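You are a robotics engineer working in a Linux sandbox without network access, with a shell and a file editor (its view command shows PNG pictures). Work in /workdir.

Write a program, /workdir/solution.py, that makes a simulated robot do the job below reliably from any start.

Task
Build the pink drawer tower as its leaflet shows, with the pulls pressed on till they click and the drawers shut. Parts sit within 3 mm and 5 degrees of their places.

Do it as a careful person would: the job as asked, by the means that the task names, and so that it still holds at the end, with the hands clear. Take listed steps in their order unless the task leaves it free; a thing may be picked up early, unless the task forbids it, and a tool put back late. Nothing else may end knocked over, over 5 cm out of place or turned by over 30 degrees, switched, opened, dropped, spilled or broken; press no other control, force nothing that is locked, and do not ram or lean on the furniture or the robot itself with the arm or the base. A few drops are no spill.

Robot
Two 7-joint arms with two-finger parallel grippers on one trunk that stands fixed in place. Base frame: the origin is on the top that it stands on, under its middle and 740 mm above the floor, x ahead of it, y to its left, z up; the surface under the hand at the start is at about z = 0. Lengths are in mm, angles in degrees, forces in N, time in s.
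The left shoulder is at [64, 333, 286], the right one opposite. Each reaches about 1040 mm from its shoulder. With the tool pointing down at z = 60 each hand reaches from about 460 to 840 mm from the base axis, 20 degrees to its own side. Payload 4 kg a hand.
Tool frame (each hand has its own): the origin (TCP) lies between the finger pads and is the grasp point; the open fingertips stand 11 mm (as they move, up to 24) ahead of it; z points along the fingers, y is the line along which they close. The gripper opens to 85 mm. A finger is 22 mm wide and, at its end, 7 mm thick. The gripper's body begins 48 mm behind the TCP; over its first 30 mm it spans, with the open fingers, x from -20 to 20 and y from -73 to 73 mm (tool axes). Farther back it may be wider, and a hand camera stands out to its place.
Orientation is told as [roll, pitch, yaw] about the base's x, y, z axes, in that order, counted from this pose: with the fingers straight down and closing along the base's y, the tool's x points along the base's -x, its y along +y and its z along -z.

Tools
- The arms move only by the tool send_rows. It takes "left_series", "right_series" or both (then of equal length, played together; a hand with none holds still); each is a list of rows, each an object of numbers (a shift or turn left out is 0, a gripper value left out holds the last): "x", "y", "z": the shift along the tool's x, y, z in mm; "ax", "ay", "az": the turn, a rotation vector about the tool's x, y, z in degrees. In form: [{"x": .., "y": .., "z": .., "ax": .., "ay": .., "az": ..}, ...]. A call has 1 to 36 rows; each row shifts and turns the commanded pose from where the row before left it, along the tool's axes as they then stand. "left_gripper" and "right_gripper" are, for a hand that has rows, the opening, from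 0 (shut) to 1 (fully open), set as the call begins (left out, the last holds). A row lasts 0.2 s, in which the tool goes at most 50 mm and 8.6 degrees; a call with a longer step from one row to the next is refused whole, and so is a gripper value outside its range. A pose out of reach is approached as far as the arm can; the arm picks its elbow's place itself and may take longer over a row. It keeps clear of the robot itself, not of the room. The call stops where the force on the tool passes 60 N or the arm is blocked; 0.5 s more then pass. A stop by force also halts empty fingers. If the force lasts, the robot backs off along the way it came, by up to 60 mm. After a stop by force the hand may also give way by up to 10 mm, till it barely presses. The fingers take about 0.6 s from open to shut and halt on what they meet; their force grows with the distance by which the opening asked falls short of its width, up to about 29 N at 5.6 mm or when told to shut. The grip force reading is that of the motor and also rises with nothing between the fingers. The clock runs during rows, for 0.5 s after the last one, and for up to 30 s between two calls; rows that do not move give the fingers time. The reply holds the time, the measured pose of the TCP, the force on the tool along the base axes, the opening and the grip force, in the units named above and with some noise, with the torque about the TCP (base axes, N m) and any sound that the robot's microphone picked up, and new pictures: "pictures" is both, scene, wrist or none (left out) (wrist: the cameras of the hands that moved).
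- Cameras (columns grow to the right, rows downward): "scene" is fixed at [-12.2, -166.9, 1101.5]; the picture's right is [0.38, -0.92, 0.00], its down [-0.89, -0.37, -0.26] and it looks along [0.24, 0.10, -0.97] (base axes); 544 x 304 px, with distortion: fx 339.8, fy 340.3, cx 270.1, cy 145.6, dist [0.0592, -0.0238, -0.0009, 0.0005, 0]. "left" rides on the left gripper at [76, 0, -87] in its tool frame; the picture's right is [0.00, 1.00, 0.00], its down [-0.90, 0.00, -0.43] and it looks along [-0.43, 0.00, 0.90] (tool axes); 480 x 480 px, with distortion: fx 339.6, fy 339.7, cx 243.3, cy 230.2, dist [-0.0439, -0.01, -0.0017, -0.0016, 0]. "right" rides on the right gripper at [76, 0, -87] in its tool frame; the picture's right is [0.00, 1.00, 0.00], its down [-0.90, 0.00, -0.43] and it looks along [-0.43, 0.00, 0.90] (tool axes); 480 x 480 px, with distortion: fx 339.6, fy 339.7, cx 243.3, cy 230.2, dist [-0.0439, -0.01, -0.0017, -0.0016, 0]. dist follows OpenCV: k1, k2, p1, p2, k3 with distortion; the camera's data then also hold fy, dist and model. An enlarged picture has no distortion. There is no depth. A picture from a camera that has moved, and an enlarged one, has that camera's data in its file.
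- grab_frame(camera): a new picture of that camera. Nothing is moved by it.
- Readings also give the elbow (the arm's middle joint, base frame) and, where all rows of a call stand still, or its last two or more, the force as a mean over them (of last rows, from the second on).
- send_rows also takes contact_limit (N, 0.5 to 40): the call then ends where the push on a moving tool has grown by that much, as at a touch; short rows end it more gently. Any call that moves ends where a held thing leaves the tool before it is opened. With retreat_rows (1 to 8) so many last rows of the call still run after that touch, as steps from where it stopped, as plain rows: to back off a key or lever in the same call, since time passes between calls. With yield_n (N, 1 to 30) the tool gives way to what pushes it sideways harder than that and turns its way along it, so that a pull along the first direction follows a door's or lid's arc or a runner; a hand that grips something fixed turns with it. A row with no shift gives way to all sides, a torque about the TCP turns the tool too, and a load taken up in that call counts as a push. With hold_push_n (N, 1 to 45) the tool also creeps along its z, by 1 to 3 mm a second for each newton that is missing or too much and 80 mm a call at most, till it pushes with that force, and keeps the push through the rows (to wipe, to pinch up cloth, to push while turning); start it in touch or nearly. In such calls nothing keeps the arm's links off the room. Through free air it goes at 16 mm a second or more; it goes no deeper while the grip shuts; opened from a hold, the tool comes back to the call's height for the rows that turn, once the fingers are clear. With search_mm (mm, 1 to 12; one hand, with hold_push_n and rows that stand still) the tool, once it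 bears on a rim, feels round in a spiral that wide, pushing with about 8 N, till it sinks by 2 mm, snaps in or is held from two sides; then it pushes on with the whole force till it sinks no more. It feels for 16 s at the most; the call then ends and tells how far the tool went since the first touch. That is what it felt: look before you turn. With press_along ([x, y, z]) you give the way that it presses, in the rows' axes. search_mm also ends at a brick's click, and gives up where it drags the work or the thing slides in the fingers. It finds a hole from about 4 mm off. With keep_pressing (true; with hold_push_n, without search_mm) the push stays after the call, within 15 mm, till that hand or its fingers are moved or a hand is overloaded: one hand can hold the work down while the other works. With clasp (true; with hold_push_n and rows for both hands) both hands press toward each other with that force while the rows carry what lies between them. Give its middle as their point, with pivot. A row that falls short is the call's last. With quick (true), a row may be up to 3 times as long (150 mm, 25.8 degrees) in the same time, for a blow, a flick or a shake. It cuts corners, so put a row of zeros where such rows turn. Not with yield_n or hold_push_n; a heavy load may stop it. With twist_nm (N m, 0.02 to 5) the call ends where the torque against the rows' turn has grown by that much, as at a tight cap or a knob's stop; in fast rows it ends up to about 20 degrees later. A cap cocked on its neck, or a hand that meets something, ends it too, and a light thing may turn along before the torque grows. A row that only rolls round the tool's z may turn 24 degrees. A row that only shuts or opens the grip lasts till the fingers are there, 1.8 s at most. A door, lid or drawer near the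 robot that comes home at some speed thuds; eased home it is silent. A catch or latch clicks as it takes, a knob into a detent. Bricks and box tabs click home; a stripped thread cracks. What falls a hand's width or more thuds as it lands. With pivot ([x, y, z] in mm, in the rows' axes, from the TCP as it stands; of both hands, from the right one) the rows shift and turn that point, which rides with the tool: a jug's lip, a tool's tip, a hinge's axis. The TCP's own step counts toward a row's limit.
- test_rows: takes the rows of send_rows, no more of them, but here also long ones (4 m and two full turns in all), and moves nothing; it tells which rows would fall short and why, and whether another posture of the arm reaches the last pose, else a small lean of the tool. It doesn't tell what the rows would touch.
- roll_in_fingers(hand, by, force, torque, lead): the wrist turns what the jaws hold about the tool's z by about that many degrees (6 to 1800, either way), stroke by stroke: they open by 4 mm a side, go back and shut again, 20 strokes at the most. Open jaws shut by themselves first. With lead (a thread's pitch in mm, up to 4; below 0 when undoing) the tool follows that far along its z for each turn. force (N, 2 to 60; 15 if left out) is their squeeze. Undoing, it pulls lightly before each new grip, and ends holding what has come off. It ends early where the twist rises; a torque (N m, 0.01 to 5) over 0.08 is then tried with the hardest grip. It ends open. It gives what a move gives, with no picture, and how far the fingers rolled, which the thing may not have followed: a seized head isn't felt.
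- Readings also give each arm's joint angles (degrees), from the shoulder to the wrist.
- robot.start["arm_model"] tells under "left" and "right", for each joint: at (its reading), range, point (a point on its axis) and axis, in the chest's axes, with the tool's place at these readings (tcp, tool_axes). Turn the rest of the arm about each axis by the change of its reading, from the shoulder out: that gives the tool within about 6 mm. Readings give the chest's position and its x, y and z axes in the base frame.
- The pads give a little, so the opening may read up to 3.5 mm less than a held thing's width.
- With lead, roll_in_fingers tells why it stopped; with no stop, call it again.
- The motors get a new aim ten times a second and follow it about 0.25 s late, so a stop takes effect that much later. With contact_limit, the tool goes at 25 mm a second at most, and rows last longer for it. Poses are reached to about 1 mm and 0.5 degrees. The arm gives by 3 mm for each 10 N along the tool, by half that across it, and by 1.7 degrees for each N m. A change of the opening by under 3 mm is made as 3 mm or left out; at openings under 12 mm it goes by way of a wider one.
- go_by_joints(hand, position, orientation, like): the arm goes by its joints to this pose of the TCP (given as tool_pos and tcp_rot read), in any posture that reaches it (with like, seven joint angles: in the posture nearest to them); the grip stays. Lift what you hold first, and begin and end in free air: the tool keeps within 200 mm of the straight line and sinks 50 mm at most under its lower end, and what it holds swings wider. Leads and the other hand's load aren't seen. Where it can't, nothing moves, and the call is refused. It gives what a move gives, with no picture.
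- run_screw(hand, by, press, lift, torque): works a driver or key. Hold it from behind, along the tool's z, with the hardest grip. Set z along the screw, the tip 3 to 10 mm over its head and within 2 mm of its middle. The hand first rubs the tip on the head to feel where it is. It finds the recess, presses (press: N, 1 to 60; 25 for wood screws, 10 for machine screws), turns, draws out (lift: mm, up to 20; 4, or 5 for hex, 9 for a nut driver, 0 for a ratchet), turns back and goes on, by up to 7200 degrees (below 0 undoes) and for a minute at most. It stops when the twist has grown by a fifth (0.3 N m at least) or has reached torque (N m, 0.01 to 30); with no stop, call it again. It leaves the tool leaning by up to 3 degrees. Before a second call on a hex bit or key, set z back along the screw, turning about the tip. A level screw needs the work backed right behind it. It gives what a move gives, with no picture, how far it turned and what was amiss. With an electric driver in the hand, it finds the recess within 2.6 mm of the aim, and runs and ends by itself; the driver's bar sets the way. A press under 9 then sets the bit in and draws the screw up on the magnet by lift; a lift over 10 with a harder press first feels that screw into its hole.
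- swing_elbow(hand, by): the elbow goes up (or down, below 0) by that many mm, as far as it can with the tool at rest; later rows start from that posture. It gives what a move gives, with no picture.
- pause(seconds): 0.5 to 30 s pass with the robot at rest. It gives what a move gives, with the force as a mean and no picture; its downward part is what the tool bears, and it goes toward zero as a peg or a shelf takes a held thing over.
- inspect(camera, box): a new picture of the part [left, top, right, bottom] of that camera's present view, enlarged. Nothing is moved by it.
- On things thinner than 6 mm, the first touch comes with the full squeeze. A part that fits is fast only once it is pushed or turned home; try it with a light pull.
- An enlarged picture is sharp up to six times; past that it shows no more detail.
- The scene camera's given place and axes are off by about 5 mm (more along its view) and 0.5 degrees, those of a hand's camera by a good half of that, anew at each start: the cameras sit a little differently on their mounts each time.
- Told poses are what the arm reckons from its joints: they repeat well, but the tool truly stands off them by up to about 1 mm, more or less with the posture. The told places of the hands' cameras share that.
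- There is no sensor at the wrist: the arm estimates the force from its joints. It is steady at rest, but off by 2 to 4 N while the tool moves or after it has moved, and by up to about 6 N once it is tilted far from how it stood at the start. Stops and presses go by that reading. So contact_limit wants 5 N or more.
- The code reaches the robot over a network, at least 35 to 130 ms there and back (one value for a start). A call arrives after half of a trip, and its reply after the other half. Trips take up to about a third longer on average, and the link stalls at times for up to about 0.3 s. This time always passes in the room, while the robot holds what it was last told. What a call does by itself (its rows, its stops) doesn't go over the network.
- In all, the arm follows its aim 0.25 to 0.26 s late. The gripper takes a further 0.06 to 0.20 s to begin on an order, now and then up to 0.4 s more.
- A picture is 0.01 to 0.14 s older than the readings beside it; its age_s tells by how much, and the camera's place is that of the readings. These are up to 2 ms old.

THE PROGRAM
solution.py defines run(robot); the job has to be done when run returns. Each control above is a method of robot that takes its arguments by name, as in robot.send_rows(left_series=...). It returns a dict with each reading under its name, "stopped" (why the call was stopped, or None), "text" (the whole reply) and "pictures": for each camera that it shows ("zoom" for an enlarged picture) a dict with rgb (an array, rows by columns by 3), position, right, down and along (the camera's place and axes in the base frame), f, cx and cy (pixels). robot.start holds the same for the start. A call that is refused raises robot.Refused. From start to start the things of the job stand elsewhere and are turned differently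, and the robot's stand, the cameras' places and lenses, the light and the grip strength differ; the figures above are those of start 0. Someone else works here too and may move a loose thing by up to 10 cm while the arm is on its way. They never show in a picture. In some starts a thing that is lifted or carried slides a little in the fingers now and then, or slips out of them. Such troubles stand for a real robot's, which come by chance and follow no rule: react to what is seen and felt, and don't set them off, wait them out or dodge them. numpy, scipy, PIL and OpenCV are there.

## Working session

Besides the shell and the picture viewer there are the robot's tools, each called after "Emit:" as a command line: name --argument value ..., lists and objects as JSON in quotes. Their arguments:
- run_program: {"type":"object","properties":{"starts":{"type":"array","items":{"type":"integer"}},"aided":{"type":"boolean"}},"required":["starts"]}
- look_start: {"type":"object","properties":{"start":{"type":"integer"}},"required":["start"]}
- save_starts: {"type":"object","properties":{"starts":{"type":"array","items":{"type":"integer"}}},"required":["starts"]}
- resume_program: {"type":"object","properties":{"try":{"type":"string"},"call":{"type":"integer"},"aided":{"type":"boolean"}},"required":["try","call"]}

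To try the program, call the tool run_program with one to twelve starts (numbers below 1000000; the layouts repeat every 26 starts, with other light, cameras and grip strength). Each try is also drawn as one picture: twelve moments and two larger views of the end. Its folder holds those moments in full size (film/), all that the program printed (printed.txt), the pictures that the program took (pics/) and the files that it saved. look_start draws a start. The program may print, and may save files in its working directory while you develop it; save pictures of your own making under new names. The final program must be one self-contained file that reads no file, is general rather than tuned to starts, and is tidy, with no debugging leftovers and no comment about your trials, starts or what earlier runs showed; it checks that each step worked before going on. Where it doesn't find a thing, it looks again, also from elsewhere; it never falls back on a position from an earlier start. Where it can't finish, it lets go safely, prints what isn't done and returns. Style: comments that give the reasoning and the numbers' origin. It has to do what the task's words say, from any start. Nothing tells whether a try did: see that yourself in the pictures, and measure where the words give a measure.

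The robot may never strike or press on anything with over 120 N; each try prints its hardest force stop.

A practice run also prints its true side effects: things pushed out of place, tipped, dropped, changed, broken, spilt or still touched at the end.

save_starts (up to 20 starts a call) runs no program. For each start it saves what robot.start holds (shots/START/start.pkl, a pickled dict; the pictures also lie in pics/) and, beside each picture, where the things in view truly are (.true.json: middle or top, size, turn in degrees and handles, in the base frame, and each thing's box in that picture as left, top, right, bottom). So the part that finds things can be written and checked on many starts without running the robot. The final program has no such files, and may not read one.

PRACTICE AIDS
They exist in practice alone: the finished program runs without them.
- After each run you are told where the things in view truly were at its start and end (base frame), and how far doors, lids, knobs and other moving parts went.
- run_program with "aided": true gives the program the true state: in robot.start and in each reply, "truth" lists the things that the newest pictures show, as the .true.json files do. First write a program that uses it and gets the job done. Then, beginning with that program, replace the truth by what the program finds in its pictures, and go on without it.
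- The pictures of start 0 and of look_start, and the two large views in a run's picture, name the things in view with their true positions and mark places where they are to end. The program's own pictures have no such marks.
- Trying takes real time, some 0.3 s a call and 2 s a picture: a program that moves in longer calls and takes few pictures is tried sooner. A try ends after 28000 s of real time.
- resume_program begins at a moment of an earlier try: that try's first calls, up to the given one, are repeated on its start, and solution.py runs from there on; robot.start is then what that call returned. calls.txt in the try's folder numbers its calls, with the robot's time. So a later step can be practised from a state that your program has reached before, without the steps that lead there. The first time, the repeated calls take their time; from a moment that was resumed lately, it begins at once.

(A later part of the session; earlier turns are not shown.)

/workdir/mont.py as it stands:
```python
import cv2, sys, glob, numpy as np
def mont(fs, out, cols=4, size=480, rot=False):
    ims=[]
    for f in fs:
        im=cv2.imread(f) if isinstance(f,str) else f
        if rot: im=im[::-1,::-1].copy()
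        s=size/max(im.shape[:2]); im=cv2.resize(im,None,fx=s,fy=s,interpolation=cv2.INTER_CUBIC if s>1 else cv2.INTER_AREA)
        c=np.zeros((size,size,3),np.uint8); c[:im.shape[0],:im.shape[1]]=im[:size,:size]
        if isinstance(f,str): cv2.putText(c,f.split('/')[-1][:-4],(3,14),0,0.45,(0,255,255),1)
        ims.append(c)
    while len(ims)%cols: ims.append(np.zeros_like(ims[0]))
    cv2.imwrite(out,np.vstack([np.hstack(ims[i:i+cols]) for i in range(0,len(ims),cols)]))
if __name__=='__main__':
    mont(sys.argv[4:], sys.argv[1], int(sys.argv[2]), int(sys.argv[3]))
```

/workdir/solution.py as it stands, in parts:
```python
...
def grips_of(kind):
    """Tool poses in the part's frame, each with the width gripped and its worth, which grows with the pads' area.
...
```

```bash
cd /workdir && W=230 ./lg -c 018 | tail -48; ls runs/018*/pics | tail -14; python3 mont.py tmp/a.png 4 360 $(ls runs/018*/pics/*zoom.png | tail -10)
```

```text
[ 41 415] slid [ 0.63 0.22 -0.93 -0.19 2.21 0.46]
[ 42 415] fit f006 tower match 0.66 seen 342 doubt [0.19 0.33 0.29 0.23 0.22 0.18]
[ 42 415] tower moved [ 0.65 0.22 -0.24 0.05 -0.03 -0.06]
[ 42 415] fit f007 host match 0.51 seen 333 doubt [0.18 0.23 0.27 0.19 0.19 0.28]
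[ 42 415] drawer moved [-0.73 -0.65 -0.21 0.03 -0.07 -0.38]
[ 43 417] . send_ r 3 [303.9, -142.1, 88.2] [-0.6, -16.6, -84.8] F [1.4, 0.1, -1.2] w 25.9 q [45, 29, -5, 120, 20, 45, 30] 
[ 43 418] . send_ r 3 [304.9, -141.9, 58.8] [-0.7, -16.7, -84.8] F [1.3, -1.2, 0.2] w 25.9 q [46, 33, -4, 121, 21, 40, 28] 
[ 44 419] . send_ r 1 [304.1, -139.5, 59.2] [-0.7, -16.7, -84.7] F [1.3, -2.3, 0.7] w 25.9 q [46, 33, -4, 121, 21, 40, 28] 
[ 45 420] . send_ r 2 [304.2, -139.4, 59.1] [-0.6, -16.7, -84.3] F [1.0, -1.3, -0.1] w 25.9 q [46, 33, -4, 121, 21, 40, 28] 
[ 45 421] . send_ r 2 [303.3, -140.2, 59.9] [-0.6, -16.7, -84.3] F [1.2, -0.9, 0.1] w 25.9 q [46, 33, -4, 121, 21, 40, 28] 
[ 47 423] . send_ r 6 {'contact_limit': 8.0} [302.9, -141.0, 49.6] [-0.7, -16.8, -84.3] F [0.5, -0.3, -0.7] w 25.9 q [47, 35, -4, 121, 22, 39, 27] {'heard': 'snap', 'stopped in row 6 (right hand)': "the force on the tool changed b
[ 47 423] TEXT heard: snap
[ 47 423] seat [-0.6 -0.76 1.34 -0.1 -0.14 0.11]
[ 47 423] seat [-0.6 -0.76 1.34 -0.1 -0.14 0.11]
[ 48 424] . send_ r 4 {'right_gripper': 0.42} [302.9, -140.9, 49.6] [-0.7, -16.8, -84.3] F [0.6, -0.3, -0.1] w 35.9 q [47, 35, -4, 121, 22, 39, 27] 
[ 48 426] . send_ r 2 [303.3, -140.0, 87.5] [-0.6, -16.7, -84.3] F [0.4, 1.1, -1.3] w 35.9 q [45, 29, -5, 120, 20, 45, 30] 
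[ 49 427] . send_ r 5 {'right_gripper': 0.0} [304.6, -139.1, 92.2] [-0.7, 0.4, -85.3] F [0.3, 0.5, -1.5] w 0.0 q [26, 23, -14, 128, 9, 30, 48] 
[ 49 428] . send_ r 2 [304.3, -138.7, 65.5] [-0.9, 0.4, -85.3] F [0.5, -1.5, -0.3] w 0.0 q [28, 27, -12, 130, 11, 25, 46] 
[ 49 429] . send_ r 2 [303.7, -139.9, 65.8] [-0.4, 0.1, -84.8] F [1.1, -1.0, -1.7] w 0.0 q [28, 27, -12, 130, 12, 24, 45] 
[ 50 430] . send_ r 2 [303.9, -139.8, 65.2] [-0.4, 0.6, -85.2] F [1.4, 0.8, -0.9] w 0.0 q [28, 27, -12, 130, 12, 24, 46] 
[ 50 431] . send_ r 2 [303.9, -139.7, 64.9] [-0.4, 0.6, -85.2] F [1.2, 0.2, -1.0] w 0.0 q [28, 27, -12, 130, 12, 24, 46] 
[ 51 432] . send_ r 2 [303.3, -138.8, 65.1] [-0.7, 0.2, -84.6] F [1.6, -0.1, -1.1] w 0.0 q [28, 27, -12, 130, 12, 24, 46] 
[ 52 434] . send_ r 4 {'contact_limit': 8.0} [303.9, -138.8, 57.9] [-0.7, 0.2, -84.7] F [-0.3, -0.3, 0.7] w 0.0 q [29, 28, -11, 130, 12, 23, 45] {'stopped in row 4 (right hand)': "the force on the tool changed by as much as was as
[ 53 434] . send_ r 1 [303.9, -138.8, 57.7] [-0.6, 0.2, -84.7] F [-0.8, -1.1, 4.8] w 0.0 q [29, 28, -11, 130, 12, 23, 45] 
[ 53 434] seat [ 0.66 0.3 -1.5 0.16 -0.16 -0.29]
[ 54 435] . send_ r 1 [304.0, -138.9, 57.6] [-0.6, 0.3, -84.6] F [-1.0, -1.5, 7.3] w 0.0 q [29, 28, -11, 130, 12, 23, 45] 
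[ 54 435] seat [ 0.55 0.39 -1.4 0.16 -0.06 -0.39]
[ 55 436] . send_ r 1 [304.1, -139.0, 57.5] [-0.6, 0.3, -84.6] F [-1.4, -1.9, 10.2] w 0.0 q [29, 28, -11, 130, 12, 23, 45] 
[ 55 436] seat [ 0.44 0.48 -1.3 0.16 -0.06 -0.39]
[ 57 437] . send_ r 1 [303.9, -139.1, 57.4] [-0.6, 0.4, -84.6] F [-2.0, -2.7, 15.6] w 0.0 q [28, 28, -12, 130, 12, 23, 45] 
[ 57 437] seat [ 0.36 0.28 -1.2 0.16 0.04 -0.39]
[ 58 438] . send_ r 1 [304.0, -138.9, 57.4] [-0.5, 0.4, -84.6] F [-0.9, -3.6, 18.1] w 0.0 q [28, 28, -11, 130, 12, 22, 45] 
[ 58 438] seat [ 0.55 0.39 -1.2 0.06 0.04 -0.39]
[ 59 439] . send_ r 1 [304.0, -138.9, 57.3] [-0.5, 0.5, -84.7] F [-1.1, -4.1, 20.8] w 0.0 q [28, 28, -11, 130, 12, 22, 45] 
[ 59 439] seat [ 0.55 0.39 -1.1 0.06 0.14 -0.29]
[ 60 440] . send_ r 1 [304.1, -139.0, 57.1] [-0.5, 0.6, -84.7] F [-1.6, -5.1, 26.1] w 0.0 q [28, 28, -12, 130, 12, 22, 45] 
[ 60 440] seat [ 0.44 0.49 -0.9 0.06 0.24 -0.3 ]
[ 61 441] . send_ r 1 [304.5, -140.3, 56.8] [-0.4, 0.5, -84.7] F [-1.1, -5.7, 28.3] w 0.0 q [28, 28, -11, 131, 13, 22, 45] 
[ 61 441] seat [-0.9 0.77 -0.61 -0.04 0.14 -0.29]
[ 63 442] . send_ r 1 [304.5, -139.9, 56.8] [-0.4, 0.5, -84.7] F [-1.1, -6.8, 32.0] w 0.0 q [28, 28, -11, 131, 13, 22, 45] 
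[ 63 442] seat [-0.5 0.81 -0.61 -0.04 0.14 -0.29]
[ 64 443] . send_ r 2 [303.1, -139.1, 94.4] [-0.6, 0.2, -84.6] F [0.9, -0.7, -1.1] w 0.0 q [26, 23, -15, 128, 10, 31, 47] 
[ 65 444] . send_ r 4 [355.2, -204.8, 119.6] [-0.7, 0.3, -84.7] F [0.5, -0.7, -1.7] w 0.0 q [10, 20, -16, 124, 8, 37, 64] 
[ 65 444] fit f008 tower match 0.49 seen 269 doubt [0.28 0.17 0.45 0.2 0.24 0.17]
[ 65 444] tower moved [ 0.2 0.44 0.3 -0.06 0.08 -0.18]
[ 66 444] fit f009 check_pull match 0.62 seen 101 doubt [0.59 0.35 1.33 2.17 2.04 0.81]
[ 66 444] CHECK pull [ 0.5 0.09 -1.23 -0.1 -1.34 0.33]
[ 66 444] === checkpoint 5 at call 242
268_zoom.json
268_zoom.png
270_zoom.json
270_zoom.png
272_zoom.json
272_zoom.png
274_zoom.json
274_zoom.png
276_zoom.json
276_zoom.png
280_right.json
280_right.png
281_zoom.json
281_zoom.png
```

View /workdir/tmp/a.png

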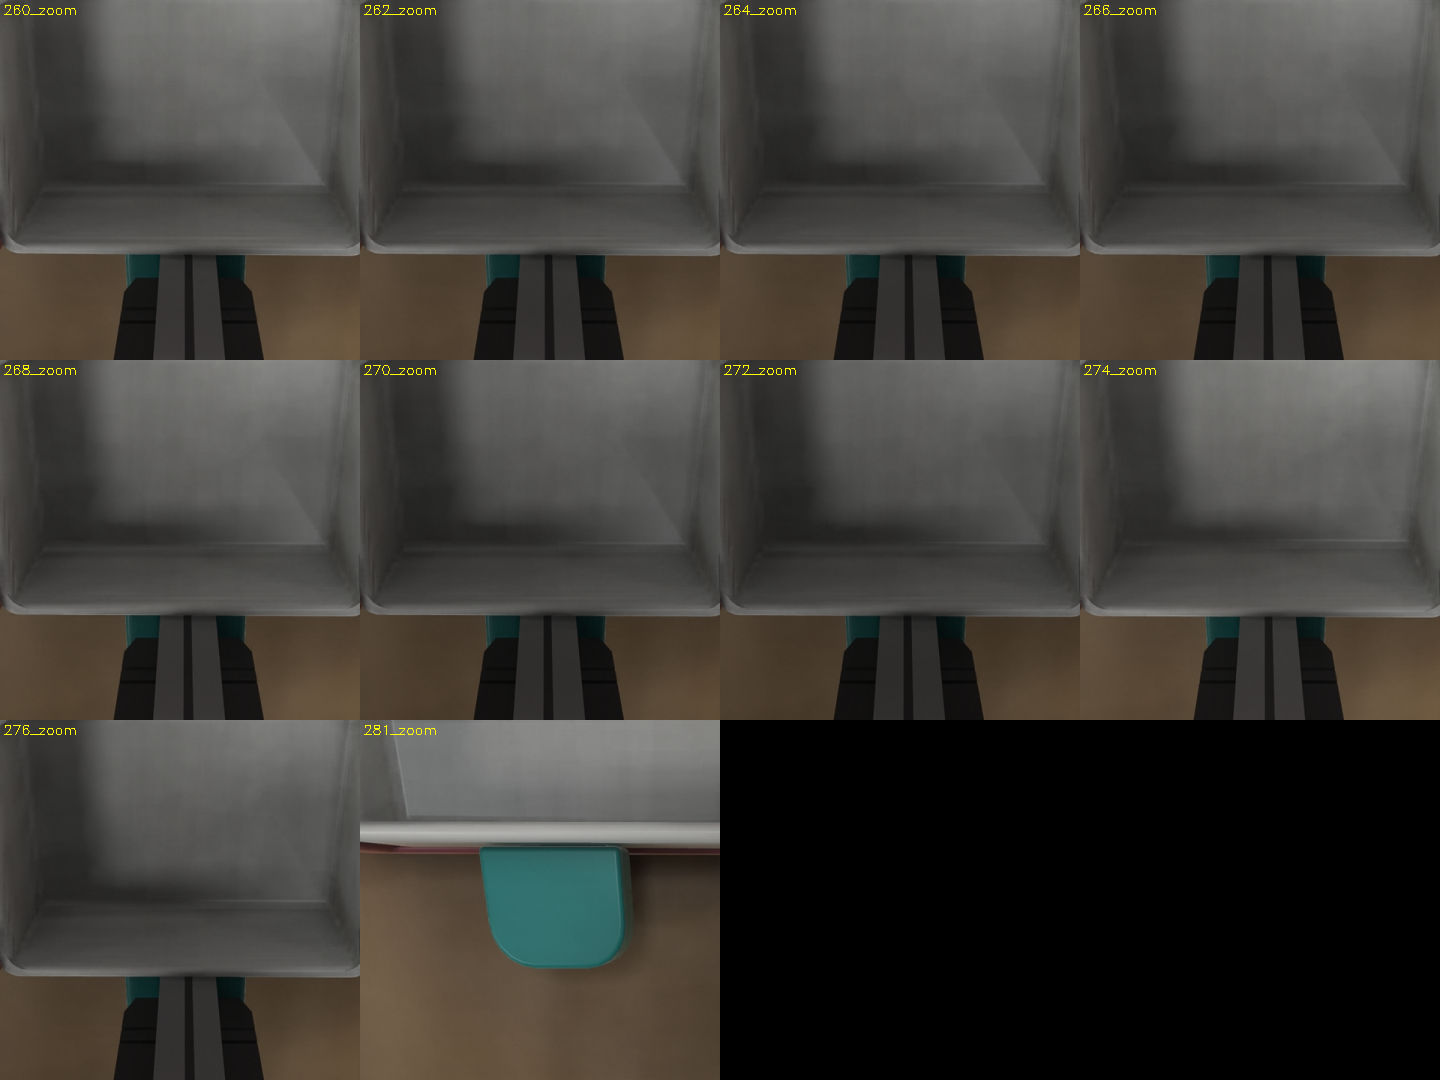

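```bash
cd /workdir
cat t10.py; ls tmp/found*.pkl | wc -l; python3 - <<'E'
import solution as S
for k in S.KIT: print(k, len(S.grips_of(k)[0]))
E
```

```text
import data, numpy as np, solution as S, sys, time, pickle
class R: pass
def world(n):
    r = R(); r.start = data.start(n); rig = S.Rig(r); W = S.World(rig)
    parts, W.relief.heights = pickle.load(open(f'tmp/world{n}.pkl', 'rb'))
    W.parts = [S.Part(k, S.flat(*T[:2,3], dict(wall=8, divider=4).get(k, 0), S.yaw_of(T)) if k != 'pull' else T) for k, T in parts]
    return W
def steps():
    for level in range(3):
        z = 8 + 42 * level
        yield 'wall', S.shift(-45, 0, z)
        yield 'wall', S.shift(45, 0, z)
        yield 'drawer', S.shift(0, -1, z)
        yield 'pull', S.shift(0, -61, z + 14)
        yield 'divider', S.shift(0, -1, z + 2)
        yield 'shelf' if level < 2 else 'top', S.shift(0, 0, z + 35)
    yield 'cup', S.shift(0, 22, 132)
if __name__ == '__main__':
  for n in map(int, sys.argv[1:]):
    W = world(n); base = [p for p in W.parts if p.kind == 'base'][0]; W.tower = [base]; out = []; t0 = time.time()
    for kind, place in steps():
        c = [p for p in W.loose if p.kind == kind]
        if not c: out.append(kind + ':none'); continue
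        part = min(c, key=lambda p: S.norm(p.middle - S.apply(base.pose, [0, -70, 0])))
        goals = [base.pose @ place @ S.turn(S.Z, a) for a in dict(wall=(0, 180), divider=(0, 180), cup=range(0, 360, 60)).get(kind, [0])]
        p = S.plan_grip(W, part, part.pose, goals)
        if p is None: out.append(f'{kind}:FAIL{np.round(part.pose[:2,3]).astype(int).tolist()}')
        elif p.worth < -0.9: out.append(f'{kind}:{p.arm.name[0]}{p.worth:.1f}/{S.lean_of(part.pose @ p.grip):.0f}/{S.lean_of(goals[p.goal] @ p.grip):.0f}')
        part.pose = goals[0]; W.tower.append(part)
    print(n, f'{time.time()-t0:.0f}s', ' '.join(out), flush=True)
24
base 1564
wall 1832
drawer 10044
pull 28820
divider 3732
shelf 12240
top 7764
cup 4992
```

```bash
cd /workdir && ls tmp/world*.pkl | wc -l; sed -i 's/z = 8 + 42 \* level/z = 9 + 43 * level/; s/-1, z + 2)/-1, z + 4)/; s/22, 132/22, 135/' t10.py; (python3 t10.py 0 1 2 3 4 5 6 7 8 9 10 11 > tmp/o1.txt 2>&1 & python3 t10.py 12 13 14 15 16 17 19 20 22 23 24 25 > tmp/o2.txt 2>&1; wait); cat tmp/o1.txt tmp/o2.txt | cut -c1-260
```

```text
24
0 12s wall:r-0.9/0/0 wall:r-0.9/0/0 drawer:r-1.0/0/0 pull:FAIL[594, -318] divider:r-1.2/8/8 shelf:r-0.9/0/0 wall:r-0.9/0/0 drawer:r-1.0/0/0 pull:FAIL[603, -389] divider:r-1.2/8/8 shelf:r-0.9/0/0 drawer:r-3.3/30/30 pull:FAIL[554, -461] divider:r-1.2/8/8 cup:r-1
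1 8s wall:FAIL[205, 66] wall:r-1.2/0/0 drawer:FAIL[272, -190] pull:FAIL[322, -408] divider:FAIL[394, -317] shelf:FAIL[443, 86] wall:FAIL[221, 145] wall:r-1.2/0/0 drawer:FAIL[472, -203] pull:FAIL[389, -421] divider:FAIL[438, -316] shelf:FAIL[479, 280] wall:FAIL
2 10s wall:FAIL[307, 52] wall:FAIL[301, 92] drawer:FAIL[296, -200] pull:FAIL[445, -430] divider:FAIL[411, -325] shelf:FAIL[471, 103] wall:FAIL[296, 131] wall:FAIL[291, 171] drawer:FAIL[443, -193] pull:FAIL[633, -330] divider:FAIL[456, -327] shelf:FAIL[533, 272
3 10s wall:r-1.2/8/8 wall:r-1.1/0/0 drawer:r-1.8/15/15 pull:FAIL[341, -369] divider:FAIL[373, -330] shelf:r-1.1/0/0 wall:r-1.2/8/8 wall:r-1.1/0/0 drawer:FAIL[448, -182] pull:FAIL[273, -418] divider:FAIL[417, -327] shelf:r-2.2/15/15 wall:r-1.2/8/8 wall:r-0.9/0/
4 12s wall:r-1.6/15/15 wall:r-1.6/15/15 drawer:r-3.5/30/30 pull:FAIL[269, -420] divider:FAIL[409, -325] shelf:r-4.2/30/30 wall:r-1.3/8/8 wall:r-1.6/15/15 drawer:FAIL[262, -304] pull:FAIL[569, -450] divider:FAIL[454, -324] shelf:FAIL[654, 166] wall:r-1.3/8/8 wa
5 11s wall:FAIL[270, 95] wall:FAIL[253, 132] drawer:FAIL[438, -207] pull:FAIL[326, -158] divider:FAIL[393, -319] shelf:FAIL[432, 79] wall:FAIL[236, 167] wall:FAIL[218, 204] drawer:FAIL[126, -141] pull:FAIL[310, -416] divider:FAIL[437, -315] shelf:FAIL[486, 277
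6 13s wall:r-2.1/23/23 wall:FAIL[204, 122] drawer:FAIL[175, -35] pull:FAIL[314, -300] divider:FAIL[406, -319] shelf:r-3.7/30/30 wall:r-2.1/23/23 wall:FAIL[211, 202] drawer:FAIL[198, -197] pull:FAIL[146, -332] divider:FAIL[451, -314] shelf:FAIL[430, 342] wall:F
7 15s wall:FAIL[256, 76] wall:FAIL[244, 114] drawer:FAIL[245, -216] pull:FAIL[295, -321] divider:FAIL[411, -326] shelf:FAIL[443, 123] wall:FAIL[232, 152] wall:FAIL[220, 190] drawer:FAIL[413, -193] pull:FAIL[580, -408] divider:FAIL[456, -326] shelf:FAIL[518, 28
8 14s wall:FAIL[233, 31] wall:FAIL[241, 70] drawer:FAIL[286, -189] pull:FAIL[189, -428] divider:FAIL[410, -325] shelf:FAIL[452, 129] wall:FAIL[250, 110] wall:FAIL[259, 149] drawer:FAIL[451, -169] pull:FAIL[626, -356] divider:FAIL[455, -325] shelf:FAIL[554, 315
9 13s wall:r-1.1/0/0 wall:r-1.0/0/0 drawer:r-1.3/8/7 pull:FAIL[211, -405] divider:FAIL[410, -309] shelf:r-1.1/0/0 wall:r-1.1/0/0 wall:r-1.0/0/0 drawer:r-3.0/30/30 pull:FAIL[274, -415] divider:FAIL[454, -320] shelf:r-1.3/0/0 wall:r-1.1/0/0 drawer:FAIL[276, -312
10 14s wall:r-1.6/15/15 wall:r-2.1/23/23 drawer:r-3.1/30/30 pull:FAIL[364, -333] divider:FAIL[408, -329] shelf:FAIL[452, 85] wall:r-1.6/15/15 wall:r-2.1/23/23 drawer:r-4.7/38/38 pull:FAIL[646, -345] divider:FAIL[453, -330] shelf:FAIL[466, 250] wall:r-1.6/15/15
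11 14s wall:r-1.0/0/0 wall:r-1.1/0/0 drawer:FAIL[155, -195] pull:FAIL[570, -320] divider:FAIL[412, -295] shelf:r-1.0/0/0 wall:r-1.0/0/0 wall:r-1.1/0/0 drawer:r-2.2/23/23 pull:FAIL[613, -332] divider:FAIL[456, -301] shelf:r-1.1/0/0 wall:r-1.0/0/0 wall:r-0.9/0/0
12 13s wall:FAIL[228, 88] wall:FAIL[227, 129] drawer:FAIL[300, -183] pull:FAIL[337, -316] divider:FAIL[391, -333] shelf:FAIL[427, 146] wall:FAIL[226, 169] wall:FAIL[225, 209] drawer:FAIL[445, -203] pull:FAIL[551, -340] divider:FAIL[436, -329] shelf:FAIL[389, 3
13 10s wall:r-1.8/15/15 wall:r-2.1/23/23 drawer:FAIL[129, -82] pull:FAIL[282, -159] divider:FAIL[401, -314] shelf:r-3.0/23/23 wall:r-1.8/15/15 wall:r-2.1/23/23 drawer:r-3.0/30/30 pull:FAIL[471, -457] divider:FAIL[445, -315] shelf:FAIL[539, 256] wall:r-2.2/15/1
14 11s wall:FAIL[283, 89] wall:FAIL[286, 131] drawer:FAIL[391, -206] pull:FAIL[562, -335] divider:FAIL[410, -325] shelf:FAIL[443, 115] wall:FAIL[289, 171] wall:FAIL[291, 210] drawer:FAIL[150, -149] pull:FAIL[339, -420] divider:FAIL[455, -325] shelf:FAIL[458, 3
Traceback (most recent call last):
  File "/workdir/t10.py", line 20, in <module>
    W = world(n); base = [p for p in W.parts if p.kind == 'base'][0]; W.tower = [base]; out = []; t0 = time.time()
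  File "/workdir/t10.py", line 5, in world
    parts, W.relief.heights = pickle.load(open(f'tmp/world{n}.pkl', 'rb'))
                                          ~~~~^^^^^^^^^^^^^^^^^^^^^^^^^^^
FileNotFoundError: [Errno 2] No such file or directory: 'tmp/world15.pkl'
```

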